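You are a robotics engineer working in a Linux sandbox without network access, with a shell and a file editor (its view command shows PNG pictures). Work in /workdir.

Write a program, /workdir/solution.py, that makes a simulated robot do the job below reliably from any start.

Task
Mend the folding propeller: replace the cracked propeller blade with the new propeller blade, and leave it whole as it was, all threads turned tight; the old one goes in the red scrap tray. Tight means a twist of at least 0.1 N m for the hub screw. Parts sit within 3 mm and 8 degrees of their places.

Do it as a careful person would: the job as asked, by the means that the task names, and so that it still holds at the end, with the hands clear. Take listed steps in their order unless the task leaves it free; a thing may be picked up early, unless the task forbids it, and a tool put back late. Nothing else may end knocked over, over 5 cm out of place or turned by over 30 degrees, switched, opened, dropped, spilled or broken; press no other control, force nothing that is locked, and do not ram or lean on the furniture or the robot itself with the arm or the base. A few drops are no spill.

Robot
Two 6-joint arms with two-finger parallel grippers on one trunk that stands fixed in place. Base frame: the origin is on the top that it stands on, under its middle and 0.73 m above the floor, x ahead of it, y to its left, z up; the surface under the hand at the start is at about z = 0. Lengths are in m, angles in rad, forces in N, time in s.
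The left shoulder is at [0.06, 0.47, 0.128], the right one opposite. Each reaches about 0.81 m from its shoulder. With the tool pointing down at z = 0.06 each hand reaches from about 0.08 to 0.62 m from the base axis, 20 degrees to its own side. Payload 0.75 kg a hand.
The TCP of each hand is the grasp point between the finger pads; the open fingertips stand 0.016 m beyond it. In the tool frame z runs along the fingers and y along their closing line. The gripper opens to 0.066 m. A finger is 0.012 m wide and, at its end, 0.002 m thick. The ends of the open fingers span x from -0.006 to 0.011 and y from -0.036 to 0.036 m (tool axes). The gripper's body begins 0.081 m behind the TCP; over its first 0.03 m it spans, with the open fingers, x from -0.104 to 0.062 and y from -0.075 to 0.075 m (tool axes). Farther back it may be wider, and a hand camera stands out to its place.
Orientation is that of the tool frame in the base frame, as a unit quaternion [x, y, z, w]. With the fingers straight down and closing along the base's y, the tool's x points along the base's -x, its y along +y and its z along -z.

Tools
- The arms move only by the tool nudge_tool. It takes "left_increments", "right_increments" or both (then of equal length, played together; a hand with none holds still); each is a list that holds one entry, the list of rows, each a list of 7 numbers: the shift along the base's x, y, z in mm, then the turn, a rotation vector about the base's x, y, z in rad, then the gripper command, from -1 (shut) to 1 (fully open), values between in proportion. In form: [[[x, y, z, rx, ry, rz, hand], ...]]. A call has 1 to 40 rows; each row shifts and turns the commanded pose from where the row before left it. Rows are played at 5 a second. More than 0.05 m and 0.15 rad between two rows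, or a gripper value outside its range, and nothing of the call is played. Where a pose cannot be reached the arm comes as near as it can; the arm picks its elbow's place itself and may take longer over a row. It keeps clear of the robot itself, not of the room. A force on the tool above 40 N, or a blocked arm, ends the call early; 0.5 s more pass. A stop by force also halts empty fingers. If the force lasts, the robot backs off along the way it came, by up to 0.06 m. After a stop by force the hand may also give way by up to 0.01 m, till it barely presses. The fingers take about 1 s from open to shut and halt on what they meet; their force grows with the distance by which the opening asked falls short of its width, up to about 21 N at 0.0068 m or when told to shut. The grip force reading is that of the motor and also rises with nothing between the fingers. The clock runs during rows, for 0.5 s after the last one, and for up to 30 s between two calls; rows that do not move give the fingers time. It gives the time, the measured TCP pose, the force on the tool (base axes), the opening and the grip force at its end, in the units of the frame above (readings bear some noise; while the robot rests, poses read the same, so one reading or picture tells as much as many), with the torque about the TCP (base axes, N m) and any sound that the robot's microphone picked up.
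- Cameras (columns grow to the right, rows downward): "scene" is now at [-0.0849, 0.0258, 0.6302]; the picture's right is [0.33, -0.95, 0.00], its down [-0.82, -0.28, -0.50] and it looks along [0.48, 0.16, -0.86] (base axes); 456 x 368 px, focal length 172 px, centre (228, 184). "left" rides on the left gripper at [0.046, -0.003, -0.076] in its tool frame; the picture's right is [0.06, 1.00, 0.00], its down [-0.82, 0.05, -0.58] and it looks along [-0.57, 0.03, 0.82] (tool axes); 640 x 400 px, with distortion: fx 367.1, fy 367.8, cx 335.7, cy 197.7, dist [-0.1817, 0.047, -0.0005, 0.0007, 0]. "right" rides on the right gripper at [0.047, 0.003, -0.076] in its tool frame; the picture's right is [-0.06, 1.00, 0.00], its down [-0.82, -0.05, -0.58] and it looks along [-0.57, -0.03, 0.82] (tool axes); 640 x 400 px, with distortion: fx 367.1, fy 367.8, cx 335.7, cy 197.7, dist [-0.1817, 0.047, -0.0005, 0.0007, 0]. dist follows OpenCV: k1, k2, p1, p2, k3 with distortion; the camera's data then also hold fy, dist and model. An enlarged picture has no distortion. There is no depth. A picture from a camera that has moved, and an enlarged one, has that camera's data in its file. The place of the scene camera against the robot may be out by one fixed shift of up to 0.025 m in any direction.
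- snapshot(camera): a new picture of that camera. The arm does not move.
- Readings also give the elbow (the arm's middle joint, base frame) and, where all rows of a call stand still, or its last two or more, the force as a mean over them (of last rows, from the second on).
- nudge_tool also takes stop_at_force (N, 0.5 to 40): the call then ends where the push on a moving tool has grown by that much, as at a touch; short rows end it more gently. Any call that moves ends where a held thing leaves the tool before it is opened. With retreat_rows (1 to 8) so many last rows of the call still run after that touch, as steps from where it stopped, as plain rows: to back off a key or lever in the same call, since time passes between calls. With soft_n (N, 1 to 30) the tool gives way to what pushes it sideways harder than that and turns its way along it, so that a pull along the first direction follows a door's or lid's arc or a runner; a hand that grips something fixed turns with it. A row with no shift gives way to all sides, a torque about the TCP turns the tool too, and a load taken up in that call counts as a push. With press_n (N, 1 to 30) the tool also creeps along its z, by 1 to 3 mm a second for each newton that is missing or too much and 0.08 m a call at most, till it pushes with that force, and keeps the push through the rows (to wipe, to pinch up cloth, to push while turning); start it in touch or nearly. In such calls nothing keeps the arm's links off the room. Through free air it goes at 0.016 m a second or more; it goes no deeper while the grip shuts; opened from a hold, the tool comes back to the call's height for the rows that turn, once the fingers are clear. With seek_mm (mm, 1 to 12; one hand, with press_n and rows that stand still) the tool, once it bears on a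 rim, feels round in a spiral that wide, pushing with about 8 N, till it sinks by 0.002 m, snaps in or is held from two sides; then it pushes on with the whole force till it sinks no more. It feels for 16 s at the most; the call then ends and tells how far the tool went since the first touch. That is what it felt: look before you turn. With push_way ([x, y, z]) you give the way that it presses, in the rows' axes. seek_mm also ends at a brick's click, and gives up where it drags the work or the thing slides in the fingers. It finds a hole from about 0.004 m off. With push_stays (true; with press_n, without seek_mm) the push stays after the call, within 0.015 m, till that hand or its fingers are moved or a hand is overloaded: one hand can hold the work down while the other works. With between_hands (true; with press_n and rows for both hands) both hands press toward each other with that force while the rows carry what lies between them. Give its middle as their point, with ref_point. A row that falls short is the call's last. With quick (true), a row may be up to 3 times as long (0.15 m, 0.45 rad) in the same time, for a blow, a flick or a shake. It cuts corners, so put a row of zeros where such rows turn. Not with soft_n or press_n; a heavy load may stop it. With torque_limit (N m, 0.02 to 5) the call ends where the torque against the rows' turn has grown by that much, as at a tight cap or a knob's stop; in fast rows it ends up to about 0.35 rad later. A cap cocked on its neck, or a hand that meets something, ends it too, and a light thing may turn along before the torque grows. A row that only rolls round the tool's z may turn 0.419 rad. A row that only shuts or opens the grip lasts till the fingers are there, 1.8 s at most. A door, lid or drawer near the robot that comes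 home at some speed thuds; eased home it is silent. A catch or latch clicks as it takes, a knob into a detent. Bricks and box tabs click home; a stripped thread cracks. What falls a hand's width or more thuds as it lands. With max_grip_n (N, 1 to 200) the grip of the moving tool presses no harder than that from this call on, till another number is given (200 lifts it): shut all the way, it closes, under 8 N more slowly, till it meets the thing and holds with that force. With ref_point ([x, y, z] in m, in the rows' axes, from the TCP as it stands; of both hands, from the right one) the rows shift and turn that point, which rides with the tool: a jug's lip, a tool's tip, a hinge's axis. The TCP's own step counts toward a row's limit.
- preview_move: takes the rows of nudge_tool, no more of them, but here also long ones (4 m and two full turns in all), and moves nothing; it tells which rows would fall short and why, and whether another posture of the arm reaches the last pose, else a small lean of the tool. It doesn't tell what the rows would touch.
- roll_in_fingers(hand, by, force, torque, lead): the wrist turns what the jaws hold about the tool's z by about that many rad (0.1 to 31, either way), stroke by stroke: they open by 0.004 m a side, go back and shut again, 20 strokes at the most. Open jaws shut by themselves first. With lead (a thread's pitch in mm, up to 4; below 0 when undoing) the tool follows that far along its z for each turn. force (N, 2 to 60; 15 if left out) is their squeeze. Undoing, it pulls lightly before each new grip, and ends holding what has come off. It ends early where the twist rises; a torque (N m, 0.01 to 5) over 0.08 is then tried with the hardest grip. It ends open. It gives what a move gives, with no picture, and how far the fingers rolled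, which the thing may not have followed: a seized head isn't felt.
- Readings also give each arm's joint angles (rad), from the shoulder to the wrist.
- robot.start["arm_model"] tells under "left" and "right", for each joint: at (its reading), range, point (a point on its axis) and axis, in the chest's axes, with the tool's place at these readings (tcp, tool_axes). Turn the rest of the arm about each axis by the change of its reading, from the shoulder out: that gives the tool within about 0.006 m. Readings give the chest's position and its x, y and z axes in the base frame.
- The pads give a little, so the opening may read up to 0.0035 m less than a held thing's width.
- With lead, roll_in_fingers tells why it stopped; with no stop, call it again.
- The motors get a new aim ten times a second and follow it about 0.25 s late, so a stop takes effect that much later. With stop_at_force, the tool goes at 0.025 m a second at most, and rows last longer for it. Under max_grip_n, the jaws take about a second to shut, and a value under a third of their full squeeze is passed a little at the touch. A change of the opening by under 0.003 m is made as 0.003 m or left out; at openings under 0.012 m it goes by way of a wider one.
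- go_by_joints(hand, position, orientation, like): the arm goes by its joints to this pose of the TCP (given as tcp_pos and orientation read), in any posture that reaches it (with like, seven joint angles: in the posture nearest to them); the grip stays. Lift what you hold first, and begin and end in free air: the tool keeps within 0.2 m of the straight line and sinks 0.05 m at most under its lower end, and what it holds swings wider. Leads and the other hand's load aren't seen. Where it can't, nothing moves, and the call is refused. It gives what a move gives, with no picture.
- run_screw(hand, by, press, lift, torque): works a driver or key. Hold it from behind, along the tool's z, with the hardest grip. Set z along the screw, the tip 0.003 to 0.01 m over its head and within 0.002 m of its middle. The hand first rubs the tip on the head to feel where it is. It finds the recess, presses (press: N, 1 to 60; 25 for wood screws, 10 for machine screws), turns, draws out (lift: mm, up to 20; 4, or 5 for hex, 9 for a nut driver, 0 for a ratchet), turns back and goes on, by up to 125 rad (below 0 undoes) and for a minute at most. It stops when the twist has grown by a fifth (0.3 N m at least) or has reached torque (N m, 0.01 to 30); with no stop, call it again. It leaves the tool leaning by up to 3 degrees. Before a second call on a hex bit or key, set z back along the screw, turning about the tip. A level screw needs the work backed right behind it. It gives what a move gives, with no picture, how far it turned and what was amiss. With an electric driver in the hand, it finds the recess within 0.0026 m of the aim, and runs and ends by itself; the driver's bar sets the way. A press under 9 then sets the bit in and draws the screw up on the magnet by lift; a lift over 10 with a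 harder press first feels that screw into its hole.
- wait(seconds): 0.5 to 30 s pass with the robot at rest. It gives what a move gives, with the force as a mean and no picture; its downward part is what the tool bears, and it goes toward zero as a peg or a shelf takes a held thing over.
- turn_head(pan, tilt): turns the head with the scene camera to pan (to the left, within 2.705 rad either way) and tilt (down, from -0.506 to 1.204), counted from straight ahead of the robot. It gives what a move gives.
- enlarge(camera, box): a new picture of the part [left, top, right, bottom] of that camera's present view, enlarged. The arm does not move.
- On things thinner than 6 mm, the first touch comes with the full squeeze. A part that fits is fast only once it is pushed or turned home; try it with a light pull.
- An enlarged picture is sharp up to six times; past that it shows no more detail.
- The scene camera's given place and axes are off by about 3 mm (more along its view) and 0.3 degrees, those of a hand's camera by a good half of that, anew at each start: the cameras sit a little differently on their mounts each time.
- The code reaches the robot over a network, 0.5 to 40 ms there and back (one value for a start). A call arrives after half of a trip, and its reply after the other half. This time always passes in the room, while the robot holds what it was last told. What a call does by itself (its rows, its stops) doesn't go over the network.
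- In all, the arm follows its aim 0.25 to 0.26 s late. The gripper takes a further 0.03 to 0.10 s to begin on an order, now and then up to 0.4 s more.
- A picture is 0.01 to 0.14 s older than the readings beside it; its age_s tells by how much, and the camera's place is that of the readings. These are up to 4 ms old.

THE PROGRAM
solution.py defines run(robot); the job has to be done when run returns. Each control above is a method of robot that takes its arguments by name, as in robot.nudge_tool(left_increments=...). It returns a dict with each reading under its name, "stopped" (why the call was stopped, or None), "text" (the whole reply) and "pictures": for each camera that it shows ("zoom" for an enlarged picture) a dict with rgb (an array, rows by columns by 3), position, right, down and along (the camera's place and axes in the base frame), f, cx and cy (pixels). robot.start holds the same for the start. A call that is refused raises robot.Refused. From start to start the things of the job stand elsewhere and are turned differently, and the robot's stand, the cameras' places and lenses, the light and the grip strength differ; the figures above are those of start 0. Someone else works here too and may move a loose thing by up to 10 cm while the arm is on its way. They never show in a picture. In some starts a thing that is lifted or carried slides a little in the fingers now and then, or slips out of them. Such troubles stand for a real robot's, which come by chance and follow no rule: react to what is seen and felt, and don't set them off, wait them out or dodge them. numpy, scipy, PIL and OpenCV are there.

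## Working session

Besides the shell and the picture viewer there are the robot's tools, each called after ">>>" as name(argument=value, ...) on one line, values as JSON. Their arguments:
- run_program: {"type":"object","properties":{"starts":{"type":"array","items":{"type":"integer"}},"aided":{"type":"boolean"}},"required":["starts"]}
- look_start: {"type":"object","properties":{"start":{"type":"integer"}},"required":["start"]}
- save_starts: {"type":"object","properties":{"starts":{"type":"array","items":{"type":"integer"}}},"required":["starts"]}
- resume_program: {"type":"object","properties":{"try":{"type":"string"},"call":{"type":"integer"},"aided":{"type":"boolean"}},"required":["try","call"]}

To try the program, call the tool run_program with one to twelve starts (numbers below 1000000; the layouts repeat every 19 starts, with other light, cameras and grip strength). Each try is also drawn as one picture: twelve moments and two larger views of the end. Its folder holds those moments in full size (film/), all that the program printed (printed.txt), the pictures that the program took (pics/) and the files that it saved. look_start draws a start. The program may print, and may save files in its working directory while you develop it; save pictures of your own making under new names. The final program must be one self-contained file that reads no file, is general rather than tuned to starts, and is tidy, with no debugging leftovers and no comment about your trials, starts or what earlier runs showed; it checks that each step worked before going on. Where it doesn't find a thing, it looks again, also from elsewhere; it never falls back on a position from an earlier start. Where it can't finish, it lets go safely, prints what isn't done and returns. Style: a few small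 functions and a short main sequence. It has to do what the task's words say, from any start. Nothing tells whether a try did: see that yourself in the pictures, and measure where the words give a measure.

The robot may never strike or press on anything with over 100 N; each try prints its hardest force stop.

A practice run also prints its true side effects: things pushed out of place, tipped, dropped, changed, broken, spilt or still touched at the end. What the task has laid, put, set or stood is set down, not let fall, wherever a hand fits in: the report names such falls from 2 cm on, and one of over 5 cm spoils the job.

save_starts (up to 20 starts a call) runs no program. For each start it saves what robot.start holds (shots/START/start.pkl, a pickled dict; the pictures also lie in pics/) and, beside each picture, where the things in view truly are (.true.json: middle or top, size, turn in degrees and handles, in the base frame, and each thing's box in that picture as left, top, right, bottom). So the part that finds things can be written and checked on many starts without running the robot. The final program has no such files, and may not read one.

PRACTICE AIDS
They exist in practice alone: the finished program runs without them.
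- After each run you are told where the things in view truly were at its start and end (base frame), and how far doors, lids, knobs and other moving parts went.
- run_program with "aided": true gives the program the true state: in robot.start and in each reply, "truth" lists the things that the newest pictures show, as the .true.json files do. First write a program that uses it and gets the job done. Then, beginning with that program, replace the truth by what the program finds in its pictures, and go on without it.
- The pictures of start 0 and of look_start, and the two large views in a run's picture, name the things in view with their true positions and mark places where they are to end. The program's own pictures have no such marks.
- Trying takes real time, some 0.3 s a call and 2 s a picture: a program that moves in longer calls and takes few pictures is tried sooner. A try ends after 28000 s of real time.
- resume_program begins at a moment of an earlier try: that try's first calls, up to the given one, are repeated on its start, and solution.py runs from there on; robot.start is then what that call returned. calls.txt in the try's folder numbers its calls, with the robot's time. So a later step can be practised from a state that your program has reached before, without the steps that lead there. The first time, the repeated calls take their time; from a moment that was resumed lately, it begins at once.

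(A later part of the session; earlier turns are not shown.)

>>> run_program(starts=[145,146,147,148,149,150,151,152,153,154,155,156], aided=false)

```text
start 145: the program ran to its end; ended at 1394 s after 1127 calls; force stops 0; side effects: none; picture: runs/111_start145/film.png
truly, at the start (base frame, m): propeller blade middle [0.305, 0.046, 0.067], turned 90.0 degrees; propeller blade middle [0.156, 0.084, 0.005], turned -91.0 degrees; hub plate middle [0.305, -0.05, 0.08], turned -90.0 degrees; spinner cap middle [0.305, -0.05, 0.094], turned -90.0 degrees; cracked propeller blade middle [0.305, -0.146, 0.067], turned -90.0 degrees; scrap top [0.42, 0.17, 0.004], turned -90.0 degrees; red scrap tray middle [0.42, 0.17, 0.011], turned -90.0 degrees; screw block middle [0.429, -0.169, 0.004], turned -122.0 degrees; cross screwdriver middle [0.127, -0.152, 0.015], turned 92.0 degrees; propeller leaflet middle [0.59, -0.051, 0.133], turned -91.0 degrees; camera lens middle [0.41, 0.405, 0.015], turned -90.0 degrees; lens cap middle [0.225, 0.405, 0.006], turned -90.0 degrees; gimbal yoke middle [0.57, -0.38, 0.033], turned -92.0 degrees; large silver thumb nut middle [0.225, 0.48, 0.007], turned -90.0 degrees; survey camera middle [0.41, 0.515, 0.022], turned -90.0 degrees
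truly, at the end (base frame, m): propeller blade middle [0.305, 0.046, 0.067], turned 90.0 degrees; propeller blade middle [0.304, -0.146, 0.067], turned -91.0 degrees; hub plate middle [0.305, -0.049, 0.08], turned -90.0 degrees; spinner cap middle [0.305, -0.05, 0.094], turned -89.0 degrees; cracked propeller blade middle [0.42, 0.17, 0.009], turned -91.0 degrees; scrap top [0.42, 0.17, 0.004], turned -90.0 degrees; lens cap middle [0.225, 0.405, 0.006], turned -90.0 degrees; camera lens middle [0.41, 0.405, 0.015], turned -90.0 degrees; large silver thumb nut middle [0.225, 0.48, 0.007], turned -90.0 degrees; red scrap tray middle [0.42, 0.17, 0.011], turned -90.0 degrees; survey camera middle [0.41, 0.515, 0.022], turned -90.0 degrees; screw block middle [0.429, -0.169, 0.004], turned -122.0 degrees; pan motor middle [0.225, 0.555, 0.01], turned -90.0 degrees; cross screwdriver middle [0.127, -0.152, 0.015], turned 92.0 degrees; gimbal yoke middle [0.57, -0.38, 0.033], turned -92.0 degrees; gimbal mounting plate middle [0.31, 0.68, 0.024], turned -90.0 degrees

start 146: the program ran to its end; ended at 1364 s after 1036 calls; force stops 0; side effects: none; picture: runs/111_start146/film.png
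truly, at the start (base frame, m): propeller blade middle [0.355, -0.004, 0.067], turned 90.0 degrees; propeller blade middle [0.309, 0.201, 0.005], turned -4.0 degrees; hub plate middle [0.355, -0.1, 0.08], turned -90.0 degrees; spinner cap middle [0.355, -0.1, 0.094], turned -90.0 degrees; cracked propeller blade middle [0.355, -0.196, 0.067], turned -90.0 degrees; scrap top [0.47, 0.12, 0.004], turned -90.0 degrees; red scrap tray middle [0.47, 0.12, 0.011], turned -90.0 degrees; cross screwdriver middle [0.23, -0.281, 0.015], turned 114.0 degrees; screw block middle [0.485, -0.187, 0.004], turned -80.0 degrees; propeller leaflet middle [0.639, -0.095, 0.133], turned -91.0 degrees; lens cap middle [0.275, 0.355, 0.006], turned -90.0 degrees; camera lens middle [0.46, 0.355, 0.015], turned -90.0 degrees; large silver thumb nut middle [0.275, 0.43, 0.007], turned -90.0 degrees
truly, at the end (base frame, m): propeller blade middle [0.355, -0.004, 0.067], turned 90.0 degrees; propeller blade middle [0.354, -0.196, 0.067], turned -91.0 degrees; hub plate middle [0.355, -0.1, 0.08], turned -88.0 degrees; spinner cap middle [0.355, -0.1, 0.094], turned -89.0 degrees; cracked propeller blade middle [0.469, 0.127, 0.009], turned -89.0 degrees; scrap top [0.47, 0.12, 0.004], turned -90.0 degrees; lens cap middle [0.275, 0.355, 0.006], turned -90.0 degrees; cross screwdriver middle [0.23, -0.281, 0.015], turned 114.0 degrees; large silver thumb nut middle [0.275, 0.43, 0.007], turned -90.0 degrees; camera lens middle [0.46, 0.355, 0.015], turned -90.0 degrees; pan motor middle [0.275, 0.505, 0.01], turned -90.0 degrees; survey camera middle [0.46, 0.465, 0.022], turned -90.0 degrees; screw block middle [0.485, -0.187, 0.004], turned -81.0 degrees; red scrap tray middle [0.47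, 0.12, 0.011], turned -90.0 degrees; gimbal mounting plate middle [0.36, 0.63, 0.024], turned -90.0 degrees; gimbal yoke middle [0.62, -0.43, 0.033], turned -92.0 degrees

start 147: the program ran to its end; ended at 1367 s after 1075 calls; force stops 0; side effects: none; picture: runs/111_start147/film.png
truly, at the start (base frame, m): propeller blade middle [0.355, -0.004, 0.067], turned 90.0 degrees; propeller blade middle [0.179, 0.052, 0.005], turned 30.0 degrees; hub plate middle [0.355, -0.1, 0.08], turned -90.0 degrees; spinner cap middle [0.355, -0.1, 0.094], turned -90.0 degrees; cracked propeller blade middle [0.355, -0.196, 0.067], turned -90.0 degrees; scrap top [0.47, 0.12, 0.004], turned -90.0 degrees; cross screwdriver middle [0.126, -0.173, 0.015], turned 122.0 degrees; screw block middle [0.507, -0.134, 0.004], turned -90.0 degrees; red scrap tray middle [0.47, 0.12, 0.011], turned -90.0 degrees; propeller leaflet middle [0.637, -0.055, 0.133], turned -90.0 degrees; gimbal yoke middle [0.62, -0.43, 0.033], turned -92.0 degrees; lens cap middle [0.275, 0.355, 0.006], turned -90.0 degrees; camera lens middle [0.46, 0.355, 0.015], turned -90.0 degrees
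truly, at the end (base frame, m): propeller blade middle [0.355, -0.004, 0.067], turned 90.0 degrees; propeller blade middle [0.354, -0.196, 0.067], turned -91.0 degrees; hub plate middle [0.355, -0.1, 0.08], turned -88.0 degrees; spinner cap middle [0.355, -0.1, 0.094], turned -90.0 degrees; cracked propeller blade middle [0.468, 0.13, 0.009], turned -90.0 degrees; scrap top [0.47, 0.12, 0.004], turned -90.0 degrees; lens cap middle [0.275, 0.355, 0.006], turned -90.0 degrees; large silver thumb nut middle [0.275, 0.43, 0.007], turned -90.0 degrees; camera lens middle [0.46, 0.355, 0.015], turned -90.0 degrees; pan motor middle [0.275, 0.505, 0.01], turned -90.0 degrees; survey camera middle [0.46, 0.465, 0.022], turned -90.0 degrees; cross screwdriver middle [0.126, -0.173, 0.015], turned 122.0 degrees; red scrap tray middle [0.47, 0.12, 0.011], turned -90.0 degrees; screw block middle [0.507, -0.134, 0.004], turned -90.0 degrees; gimbal mounting plate middle [0.36, 0.63, 0.024], turned -90.0 degrees; gimbal yoke middle [0.62, -0.43, 0.033], turned -92.0 degrees

start 148: the program ran to its end; ended at 1368 s after 1078 calls; force stops 0; side effects: none; picture: runs/111_start148/film.png
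truly, at the start (base frame, m): propeller blade middle [0.305, -0.004, 0.067], turned 90.0 degrees; propeller blade middle [0.129, 0.074, 0.005], turned -79.0 degrees; hub plate middle [0.305, -0.1, 0.08], turned -90.0 degrees; spinner cap middle [0.305, -0.1, 0.094], turned -90.0 degrees; cracked propeller blade middle [0.305, -0.196, 0.067], turned -90.0 degrees; scrap top [0.42, 0.12, 0.004], turned -90.0 degrees; red scrap tray middle [0.42, 0.12, 0.011], turned -90.0 degrees; screw block middle [0.419, -0.136, 0.004], turned -107.0 degrees; cross screwdriver middle [0.123, -0.203, 0.015], turned 111.0 degrees; propeller leaflet middle [0.578, -0.121, 0.133], turned -90.0 degrees; camera lens middle [0.41, 0.355, 0.015], turned -90.0 degrees; lens cap middle [0.225, 0.355, 0.006], turned -90.0 degrees; large silver thumb nut middle [0.225, 0.43, 0.007], turned -90.0 degrees; survey camera middle [0.41, 0.465, 0.022], turned -90.0 degrees; gimbal yoke middle [0.57, -0.43, 0.033], turned -92.0 degrees
truly, at the end (base frame, m): propeller blade middle [0.305, -0.004, 0.067], turned 90.0 degrees; propeller blade middle [0.304, -0.196, 0.067], turned -91.0 degrees; hub plate middle [0.305, -0.099, 0.08], turned -89.0 degrees; spinner cap middle [0.305, -0.1, 0.094], turned -89.0 degrees; cracked propeller blade middle [0.418, 0.118, 0.009], turned -90.0 degrees; scrap top [0.42, 0.12, 0.004], turned -90.0 degrees; lens cap middle [0.225, 0.355, 0.006], turned -90.0 degrees; camera lens middle [0.41, 0.355, 0.015], turned -90.0 degrees; large silver thumb nut middle [0.225, 0.43, 0.007], turned -90.0 degrees; survey camera middle [0.41, 0.465, 0.022], turned -90.0 degrees; pan motor middle [0.225, 0.505, 0.01], turned -90.0 degrees; cross screwdriver middle [0.123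, -0.203, 0.015], turned 111.0 degrees; screw block middle [0.419, -0.136, 0.004], turned -107.0 degrees; red scrap tray middle [0.42, 0.12, 0.011], turned -90.0 degrees; gimbal yoke middle [0.57, -0.43, 0.033], turned -92.0 degrees; gimbal mounting plate middle [0.31, 0.63, 0.024], turned -90.0 degrees

start 149: the program ran to its end; ended at 1469 s after 1187 calls; force stops 0; side effects: none; picture: runs/111_start149/film.png
truly, at the start (base frame, m): propeller blade middle [0.355, 0.046, 0.067], turned 90.0 degrees; propeller blade middle [0.175, 0.003, 0.005], turned -171.0 degrees; hub plate middle [0.355, -0.05, 0.08], turned -90.0 degrees; spinner cap middle [0.355, -0.05, 0.094], turned -90.0 degrees; cracked propeller blade middle [0.355, -0.146, 0.067], turned -90.0 degrees; scrap top [0.424, 0.05, 0.004], turned -90.0 degrees; red scrap tray middle [0.424, 0.05, 0.011], turned -90.0 degrees; screw block middle [0.433, -0.214, 0.004], turned -109.0 degrees; cross screwdriver middle [0.229, -0.258, 0.015], turned 85.0 degrees; propeller leaflet middle [0.626, 0.082, 0.133], turned -86.0 degrees; lens cap middle [0.275, 0.405, 0.006], turned -90.0 degrees; camera lens middle [0.46, 0.405, 0.015], turned -90.0 degrees; large silver thumb nut middle [0.275, 0.48, 0.007], turned -90.0 degrees; gimbal yoke middle [0.62, -0.38, 0.033], turned -92.0 degrees
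truly, at the end (base frame, m): propeller blade middle [0.355, 0.046, 0.067], turned 90.0 degrees; propeller blade middle [0.354, -0.146, 0.067], turned -91.0 degrees; hub plate middle [0.355, -0.049, 0.08], turned -93.0 degrees; spinner cap middle [0.355, -0.05, 0.094], turned -92.0 degrees; cracked propeller blade middle [0.425, 0.046, 0.009], turned -90.0 degrees; scrap top [0.424, 0.05, 0.004], turned -91.0 degrees; lens cap middle [0.275, 0.405, 0.006], turned -90.0 degrees; cross screwdriver middle [0.229, -0.258, 0.015], turned 85.0 degrees; large silver thumb nut middle [0.275, 0.48, 0.007], turned -90.0 degrees; camera lens middle [0.46, 0.405, 0.015], turned -90.0 degrees; screw block middle [0.433, -0.214, 0.004], turned -109.0 degrees; pan motor middle [0.275, 0.555, 0.01], turned -90.0 degrees; survey camera middle [0.46, 0.515, 0.022], turned -90.0 degrees; red scrap tray middle [0.424, 0.05, 0.011], turned -91.0 degrees; gimbal yoke middle [0.62, -0.38, 0.033], turned -92.0 degrees; gimbal mounting plate middle [0.36, 0.68, 0.024], turned -90.0 degrees
Trying again: the spinner cap is not where it was

start 150: the program ran to its end; ended at 1434 s after 1133 calls; force stops 0; side effects: none; picture: runs/111_start150/film.png
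truly, at the start (base frame, m): propeller blade middle [0.305, -0.004, 0.067], turned 90.0 degrees; propeller blade middle [0.061, 0.107, 0.005], turned 178.0 degrees; hub plate middle [0.305, -0.1, 0.08], turned -90.0 degrees; spinner cap middle [0.305, -0.1, 0.094], turned -90.0 degrees; cracked propeller blade middle [0.305, -0.196, 0.067], turned -90.0 degrees; scrap top [0.42, 0.12, 0.004], turned -90.0 degrees; red scrap tray middle [0.42, 0.12, 0.011], turned -90.0 degrees; screw block middle [0.408, -0.122, 0.004], turned -104.0 degrees; cross screwdriver middle [0.142, -0.205, 0.015], turned 65.0 degrees; propeller leaflet middle [0.58, -0.067, 0.133], turned -90.0 degrees; gimbal yoke middle [0.57, -0.43, 0.033], turned -92.0 degrees; lens cap middle [0.225, 0.355, 0.006], turned -90.0 degrees; camera lens middle [0.41, 0.355, 0.015], turned -90.0 degrees
truly, at the end (base frame, m): propeller blade middle [0.306, -0.004, 0.067], turned 89.0 degrees; propeller blade middle [0.304, -0.196, 0.067], turned -90.0 degrees; hub plate middle [0.305, -0.099, 0.08], turned -90.0 degrees; spinner cap middle [0.305, -0.1, 0.094], turned -91.0 degrees; cracked propeller blade middle [0.42, 0.122, 0.009], turned -90.0 degrees; scrap top [0.42, 0.12, 0.004], turned -90.0 degrees; lens cap middle [0.225, 0.355, 0.006], turned -90.0 degrees; camera lens middle [0.41, 0.355, 0.015], turned -90.0 degrees; large silver thumb nut middle [0.225, 0.43, 0.007], turned -90.0 degrees; survey camera middle [0.41, 0.465, 0.022], turned -90.0 degrees; pan motor middle [0.225, 0.505, 0.01], turned -90.0 degrees; cross screwdriver middle [0.142, -0.205, 0.015], turned 65.0 degrees; screw block middle [0.408, -0.122, 0.004], turned -104.0 degrees; red scrap tray middle [0.42, 0.12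, 0.011], turned -90.0 degrees; gimbal yoke middle [0.57, -0.43, 0.033], turned -92.0 degrees; gimbal mounting plate middle [0.31, 0.63, 0.024], turned -90.0 degrees

start 151: the program ran to its end; ended at 1379 s after 1089 calls; force stops 0; side effects: none; picture: runs/111_start151/film.png
truly, at the start (base frame, m): propeller blade middle [0.305, -0.004, 0.067], turned 90.0 degrees; propeller blade middle [0.186, 0.161, 0.005], turned 144.0 degrees; hub plate middle [0.305, -0.1, 0.08], turned -90.0 degrees; spinner cap middle [0.305, -0.1, 0.094], turned -90.0 degrees; cracked propeller blade middle [0.305, -0.196, 0.067], turned -90.0 degrees; scrap top [0.42, 0.12, 0.004], turned -90.0 degrees; red scrap tray middle [0.42, 0.12, 0.011], turned -90.0 degrees; screw block middle [0.406, -0.13, 0.004], turned -117.0 degrees; cross screwdriver middle [0.11, -0.225, 0.015], turned 91.0 degrees; propeller leaflet middle [0.594, -0.055, 0.133], turned -90.0 degrees; lens cap middle [0.225, 0.355, 0.006], turned -90.0 degrees; camera lens middle [0.41, 0.355, 0.015], turned -90.0 degrees; gimbal yoke middle [0.57, -0.43, 0.033], turned -92.0 degrees
truly, at the end (base frame, m): propeller blade middle [0.305, -0.004, 0.067], turned 90.0 degrees; propeller blade middle [0.304, -0.196, 0.067], turned -91.0 degrees; hub plate middle [0.305, -0.099, 0.08], turned -93.0 degrees; spinner cap middle [0.305, -0.1, 0.094], turned -90.0 degrees; cracked propeller blade middle [0.418, 0.123, 0.009], turned -90.0 degrees; scrap top [0.42, 0.12, 0.004], turned -90.0 degrees; lens cap middle [0.225, 0.355, 0.006], turned -90.0 degrees; camera lens middle [0.41, 0.355, 0.015], turned -90.0 degrees; large silver thumb nut middle [0.225, 0.43, 0.007], turned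 -90.0 degrees; survey camera middle [0.41, 0.465, 0.022], turned -90.0 degrees; pan motor middle [0.225, 0.505, 0.01], turned -90.0 degrees; cross screwdriver middle [0.11, -0.225, 0.015], turned 91.0 degrees; screw block middle [0.406, -0.13, 0.004], turned -117.0 degrees; red scrap tray middle [0.42, 0.12, 0.011], turned -90.0 degrees; gimbal yoke middle [0.57, -0.43, 0.033], turned -92.0 degrees; gimbal mounting plate middle [0.31, 0.63, 0.024], turned -90.0 degrees

start 152: the program ran to its end; ended at 1511 s after 1185 calls; force stops 0; side effects: none; picture: runs/111_start152/film.png
truly, at the start (base frame, m): propeller blade middle [0.305, 0.096, 0.067], turned 90.0 degrees; propeller blade middle [0.125, 0.093, 0.005], turned -66.0 degrees; hub plate middle [0.305, 0.0, 0.08], turned -90.0 degrees; spinner cap middle [0.305, 0.0, 0.094], turned -90.0 degrees; cracked propeller blade middle [0.305, -0.096, 0.067], turned -90.0 degrees; scrap top [0.42, 0.22, 0.004], turned -90.0 degrees; red scrap tray middle [0.42, 0.22, 0.011], turned -90.0 degrees; screw block middle [0.43, 0.017, 0.004], turned -120.0 degrees; cross screwdriver middle [0.115, -0.178, 0.015], turned 106.0 degrees; propeller leaflet middle [0.589, 0.02, 0.133], turned -89.0 degrees; gimbal yoke middle [0.57, -0.33, 0.033], turned -92.0 degrees; camera lens middle [0.41, 0.455, 0.015], turned -90.0 degrees; lens cap middle [0.225, 0.455, 0.006], turned -90.0 degrees
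truly, at the end (base frame, m): propeller blade middle [0.305, 0.096, 0.067], turned 90.0 degrees; propeller blade middle [0.304, -0.096, 0.067], turned -91.0 degrees; hub plate middle [0.306, 0.0, 0.08], turned -90.0 degrees; spinner cap middle [0.305, 0.0, 0.094], turned -90.0 degrees; cracked propeller blade middle [0.418, 0.222, 0.009], turned -91.0 degrees; scrap top [0.42, 0.22, 0.004], turned -90.0 degrees; lens cap middle [0.225, 0.455, 0.006], turned -90.0 degrees; camera lens middle [0.41, 0.455, 0.015], turned -90.0 degrees; red scrap tray middle [0.42, 0.22, 0.011], turned -90.0 degrees; large silver thumb nut middle [0.225, 0.53, 0.007], turned -90.0 degrees; cross screwdriver middle [0.115, -0.178, 0.015], turned 106.0 degrees; survey camera middle [0.41, 0.565, 0.022], turned -90.0 degrees; gimbal yoke middle [0.57, -0.33, 0.033], turned -92.0 degrees; pan motor middle [0.225, 0.605, 0.01], turned -90.0 degrees; screw block middle [0.43, 0.017, 0.004], turned -120.0 degrees; propeller leaflet middle [0.589, 0.02, 0.133], turned -89.0 degrees

start 153: the program ran to its end; ended at 1580 s after 1240 calls; force stops 0; side effects: none; picture: runs/111_start153/film.png
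truly, at the start (base frame, m): propeller blade middle [0.355, 0.046, 0.067], turned 90.0 degrees; propeller blade middle [0.194, 0.057, 0.005], turned -133.0 degrees; hub plate middle [0.355, -0.05, 0.08], turned -90.0 degrees; spinner cap middle [0.355, -0.05, 0.094], turned -90.0 degrees; cracked propeller blade middle [0.355, -0.146, 0.067], turned -90.0 degrees; scrap top [0.47, 0.17, 0.004], turned -90.0 degrees; screw block middle [0.423, -0.137, 0.004], turned -96.0 degrees; cross screwdriver middle [0.173, -0.236, 0.015], turned 78.0 degrees; red scrap tray middle [0.47, 0.17, 0.011], turned -90.0 degrees; lens cap middle [0.275, 0.405, 0.006], turned -90.0 degrees; camera lens middle [0.46, 0.405, 0.015], turned -90.0 degrees; propeller leaflet middle [0.639, -0.084, 0.133], turned -92.0 degrees; large silver thumb nut middle [0.275, 0.48, 0.007], turned -90.0 degrees; gimbal yoke middle [0.62, -0.38, 0.033], turned -92.0 degrees
truly, at the end (base frame, m): propeller blade middle [0.355, 0.046, 0.067], turned 90.0 degrees; propeller blade middle [0.354, -0.146, 0.067], turned -91.0 degrees; hub plate middle [0.355, -0.049, 0.08], turned -87.0 degrees; spinner cap middle [0.355, -0.05, 0.094], turned -90.0 degrees; cracked propeller blade middle [0.472, 0.171, 0.009], turned -90.0 degrees; scrap top [0.47, 0.17, 0.004], turned -90.0 degrees; lens cap middle [0.275, 0.405, 0.006], turned -90.0 degrees; large silver thumb nut middle [0.275, 0.48, 0.007], turned -90.0 degrees; cross screwdriver middle [0.173, -0.236, 0.015], turned 78.0 degrees; camera lens middle [0.46, 0.405, 0.015], turned -90.0 degrees; pan motor middle [0.275, 0.555, 0.01], turned -90.0 degrees; screw block middle [0.423, -0.137, 0.004], turned -96.0 degrees; survey camera middle [0.46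, 0.515, 0.022], turned -90.0 degrees; red scrap tray middle [0.47, 0.17, 0.011], turned -90.0 degrees; gimbal yoke middle [0.62, -0.38, 0.033], turned -92.0 degrees; gimbal mounting plate middle [0.36, 0.68, 0.024], turned -90.0 degrees

start 154: the program ran to its end; ended at 1448 s after 1149 calls; force stops 0; side effects: none; picture: runs/111_start154/film.png
truly, at the start (base frame, m): propeller blade middle [0.355, 0.046, 0.067], turned 90.0 degrees; propeller blade middle [0.185, 0.082, 0.005], turned 171.0 degrees; hub plate middle [0.355, -0.05, 0.08], turned -90.0 degrees; spinner cap middle [0.355, -0.05, 0.094], turned -90.0 degrees; cracked propeller blade middle [0.355, -0.146, 0.067], turned -90.0 degrees; scrap top [0.47, 0.17, 0.004], turned -90.0 degrees; screw block middle [0.455, -0.158, 0.004], turned -113.0 degrees; cross screwdriver middle [0.377, -0.308, 0.015], turned 45.0 degrees; red scrap tray middle [0.47, 0.17, 0.011], turned -90.0 degrees; propeller leaflet middle [0.626, -0.075, 0.133], turned -90.0 degrees; lens cap middle [0.275, 0.405, 0.006], turned -90.0 degrees; camera lens middle [0.46, 0.405, 0.015], turned -90.0 degrees; large silver thumb nut middle [0.275, 0.48, 0.007], turned -90.0 degrees; gimbal yoke middle [0.62, -0.38, 0.033], turned -92.0 degrees
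truly, at the end (base frame, m): propeller blade middle [0.355, 0.046, 0.067], turned 90.0 degrees; propeller blade middle [0.354, -0.146, 0.067], turned -90.0 degrees; hub plate middle [0.355, -0.05, 0.08], turned -90.0 degrees; spinner cap middle [0.355, -0.05, 0.094], turned -89.0 degrees; cracked propeller blade middle [0.47, 0.173, 0.009], turned -90.0 degrees; scrap top [0.47, 0.17, 0.004], turned -90.0 degrees; cross screwdriver middle [0.377, -0.308, 0.015], turned 45.0 degrees; lens cap middle [0.275, 0.405, 0.006], turned -90.0 degrees; large silver thumb nut middle [0.275, 0.48, 0.007], turned -90.0 degrees; camera lens middle [0.46, 0.405, 0.015], turned -90.0 degrees; red scrap tray middle [0.47, 0.17, 0.011], turned -90.0 degrees; pan motor middle [0.275, 0.555, 0.01], turned -90.0 degrees; survey camera middle [0.46, 0.515, 0.022], turned -90.0 degrees; screw block middle [0.455, -0.158, 0.004], turned -113.0 degrees; gimbal yoke middle [0.62, -0.38, 0.033], turned -92.0 degrees; gimbal mounting plate middle [0.36, 0.68, 0.024], turned -90.0 degrees

start 155: the program ran to its end; ended at 1423 s after 1129 calls; force stops 0; side effects: none; picture: runs/111_start155/film.png
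truly, at the start (base frame, m): propeller blade middle [0.255, 0.046, 0.067], turned 90.0 degrees; propeller blade middle [0.19, 0.233, 0.005], turned -125.0 degrees; hub plate middle [0.255, -0.05, 0.08], turned -90.0 degrees; spinner cap middle [0.255, -0.05, 0.094], turned -90.0 degrees; cracked propeller blade middle [0.255, -0.146, 0.067], turned -90.0 degrees; scrap top [0.347, 0.028, 0.004], turned -89.0 degrees; red scrap tray middle [0.347, 0.028, 0.011], turned -89.0 degrees; propeller leaflet middle [0.519, 0.016, 0.133], turned -92.0 degrees; screw block middle [0.347, -0.211, 0.004], turned -62.0 degrees; cross screwdriver middle [0.115, -0.156, 0.015], turned 61.0 degrees; gimbal yoke middle [0.52, -0.38, 0.033], turned -92.0 degrees
truly, at the end (base frame, m): propeller blade middle [0.255, 0.046, 0.067], turned 90.0 degrees; propeller blade middle [0.254, -0.145, 0.067], turned -91.0 degrees; hub plate middle [0.255, -0.049, 0.08], turned -87.0 degrees; spinner cap middle [0.255, -0.05, 0.094], turned -88.0 degrees; cracked propeller blade middle [0.348, 0.029, 0.009], turned 91.0 degrees; scrap top [0.347, 0.028, 0.004], turned -89.0 degrees; camera lens middle [0.36, 0.405, 0.015], turned -90.0 degrees; screw block middle [0.347, -0.211, 0.004], turned -62.0 degrees; lens cap middle [0.175, 0.405, 0.006], turned -90.0 degrees; survey camera middle [0.36, 0.515, 0.022], turned -90.0 degrees; large silver thumb nut middle [0.175, 0.48, 0.007], turned -90.0 degrees; gimbal yoke middle [0.52, -0.38, 0.033], turned -92.0 degrees; cross screwdriver middle [0.115, -0.156, 0.015], turned 61.0 degrees; pan motor middle [0.175, 0.555, 0.01], turned -90.0 degrees; red scrap tray middle [0.347, 0.028, 0.011], turned -89.0 degrees; propeller leaflet middle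 [0.519, 0.016, 0.133], turned -92.0 degrees

start 156: the program ran to its end; ended at 1489 s after 1198 calls; force stops 0; side effects: none; picture: runs/111_start156/film.png
truly, at the start (base frame, m): propeller blade middle [0.355, -0.054, 0.067], turned 90.0 degrees; propeller blade middle [0.162, -0.085, 0.005], turned -46.0 degrees; hub plate middle [0.355, -0.15, 0.08], turned -90.0 degrees; spinner cap middle [0.355, -0.15, 0.094], turned -90.0 degrees; cracked propeller blade middle [0.355, -0.246, 0.067], turned -90.0 degrees; scrap top [0.47, 0.07, 0.004], turned -90.0 degrees; survey camera middle [0.46, 0.415, 0.022], turned -90.0 degrees; pan motor middle [0.275, 0.455, 0.01], turned -90.0 degrees; gimbal mounting plate middle [0.36, 0.58, 0.024], turned -90.0 degrees; cross screwdriver middle [0.269, -0.349, 0.015], turned 114.0 degrees; screw block middle [0.462, -0.307, 0.004], turned -124.0 degrees; large silver thumb nut middle [0.275, 0.38, 0.007], turned -90.0 degrees; camera lens middle [0.46, 0.305, 0.015], turned -90.0 degrees; gimbal leaflet middle [0.63, 0.58, 0.133], turned -90.0 degrees; lens cap middle [0.275, 0.305, 0.006], turned -90.0 degrees; propeller leaflet middle [0.635, -0.139, 0.133], turned -92.0 degrees
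truly, at the end (base frame, m): propeller blade middle [0.355, -0.054, 0.067], turned 90.0 degrees; propeller blade middle [0.355, -0.246, 0.067], turned -91.0 degrees; hub plate middle [0.355, -0.15, 0.08], turned -94.0 degrees; hub screw middle [0.355, -0.132, 0.073], turned -17.0 degrees; spinner cap middle [0.355, -0.15, 0.094], turned -91.0 degrees; cracked propeller blade middle [0.467, 0.075, 0.009], turned -90.0 degrees; scrap top [0.47, 0.07, 0.004], turned -90.0 degrees; cross screwdriver middle [0.269, -0.349, 0.015], turned 114.0 degrees; lens cap middle [0.275, 0.305, 0.006], turned -90.0 degrees; large silver thumb nut middle [0.275, 0.38, 0.007], turned -90.0 degrees; pan motor middle [0.275, 0.455, 0.01], turned -90.0 degrees; camera lens middle [0.46, 0.305, 0.015], turned -90.0 degrees; screw block middle [0.462, -0.307, 0.004], turned -124.0 degrees; survey camera middle [0.46, 0.415, 0.022], turned -90.0 degrees; gimbal mounting plate middle [0.36, 0.58, 0.024], turned -90.0 degrees; red scrap tray middle [0.47, 0.07, 0.011], turned -90.0 degrees
Trying again: the cracked blade is not where it was
```

View /workdir/runs/111_start156/film.png

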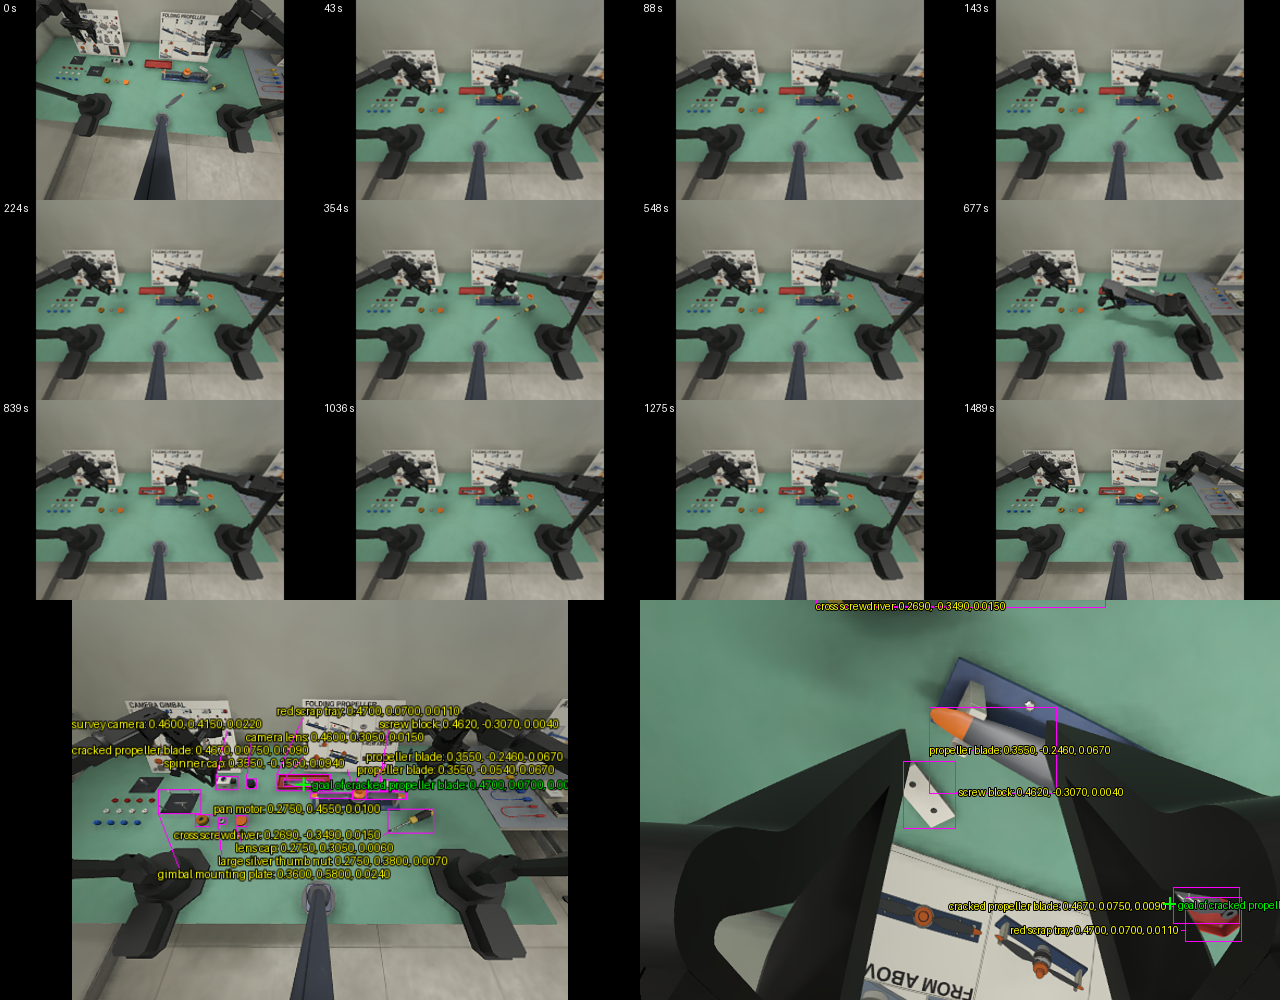

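```bash
cd /workdir && cp solution.py solution_final_111.py && md5sum solution.py && ls runs/111_start156 runs/111_start156/film && tail -5 runs/111_start156/calls.txt && cat runs/111_start*/printed.txt | head -30; ls; ls runs | grep '^08[0-3]'
```

```text
ca71cbfc2464e0e328fd1ae606b95c58  solution.py
runs/111_start156:
calls.txt
film
film.png
pics
printed.txt
solution.py

runs/111_start156/film:
00_0s.png
01_43s.png
02_88s.png
03_143s.png
04_224s.png
05_354s.png
06_548s.png
07_677s.png
08_839s.png
09_1036s.png
10_1275s.png
11_1489s.png
1194 1483.9 s nudge_tool
1195 1485.0 s wait
1196 1485.0 s enlarge
1197 1486.2 s nudge_tool
1198 1488.7 s nudge_tool
Trying again: the spinner cap is not where it was
Trying again: the cracked blade is not where it was
core.py
core_v1.py
core_v10.py
core_v3.py
core_v4.py
core_v5.py
core_v6.py
core_v7.py
core_v8.py
core_v9.py
dev.py
drv.py
e.py
e_drop.py
e_drv.py
e_fing.py
e_flip.py
e_full.py
e_plate.py
e_plate2.py
e_tight.py
fin
job.py
job_v1.py
job_v10.py
job_v2.py
job_v3.py
job_v4.py
job_v5.py
job_v6.py
job_v7.py
job_v8.py
job_v9.py
job_v9a.py
layouts.pkl
lg
lib0.py
lib1.py
lib2.py
mk
models.py
models_v10.py
models_v3.py
models_v4.py
models_v5.py
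models_v6.py
models_v7.py
models_v8.py
models_v9.py
pics
runs
sc
shots
solution.py
solution_final_111.py
start0
t1.py
t2.py
t3.py
tools
080_start10
081_start10
082_start10
083_start0
083_start1
083_start15
083_start16
083_start2
083_start3
083_start4
083_start5
083_start8
083_start9
```

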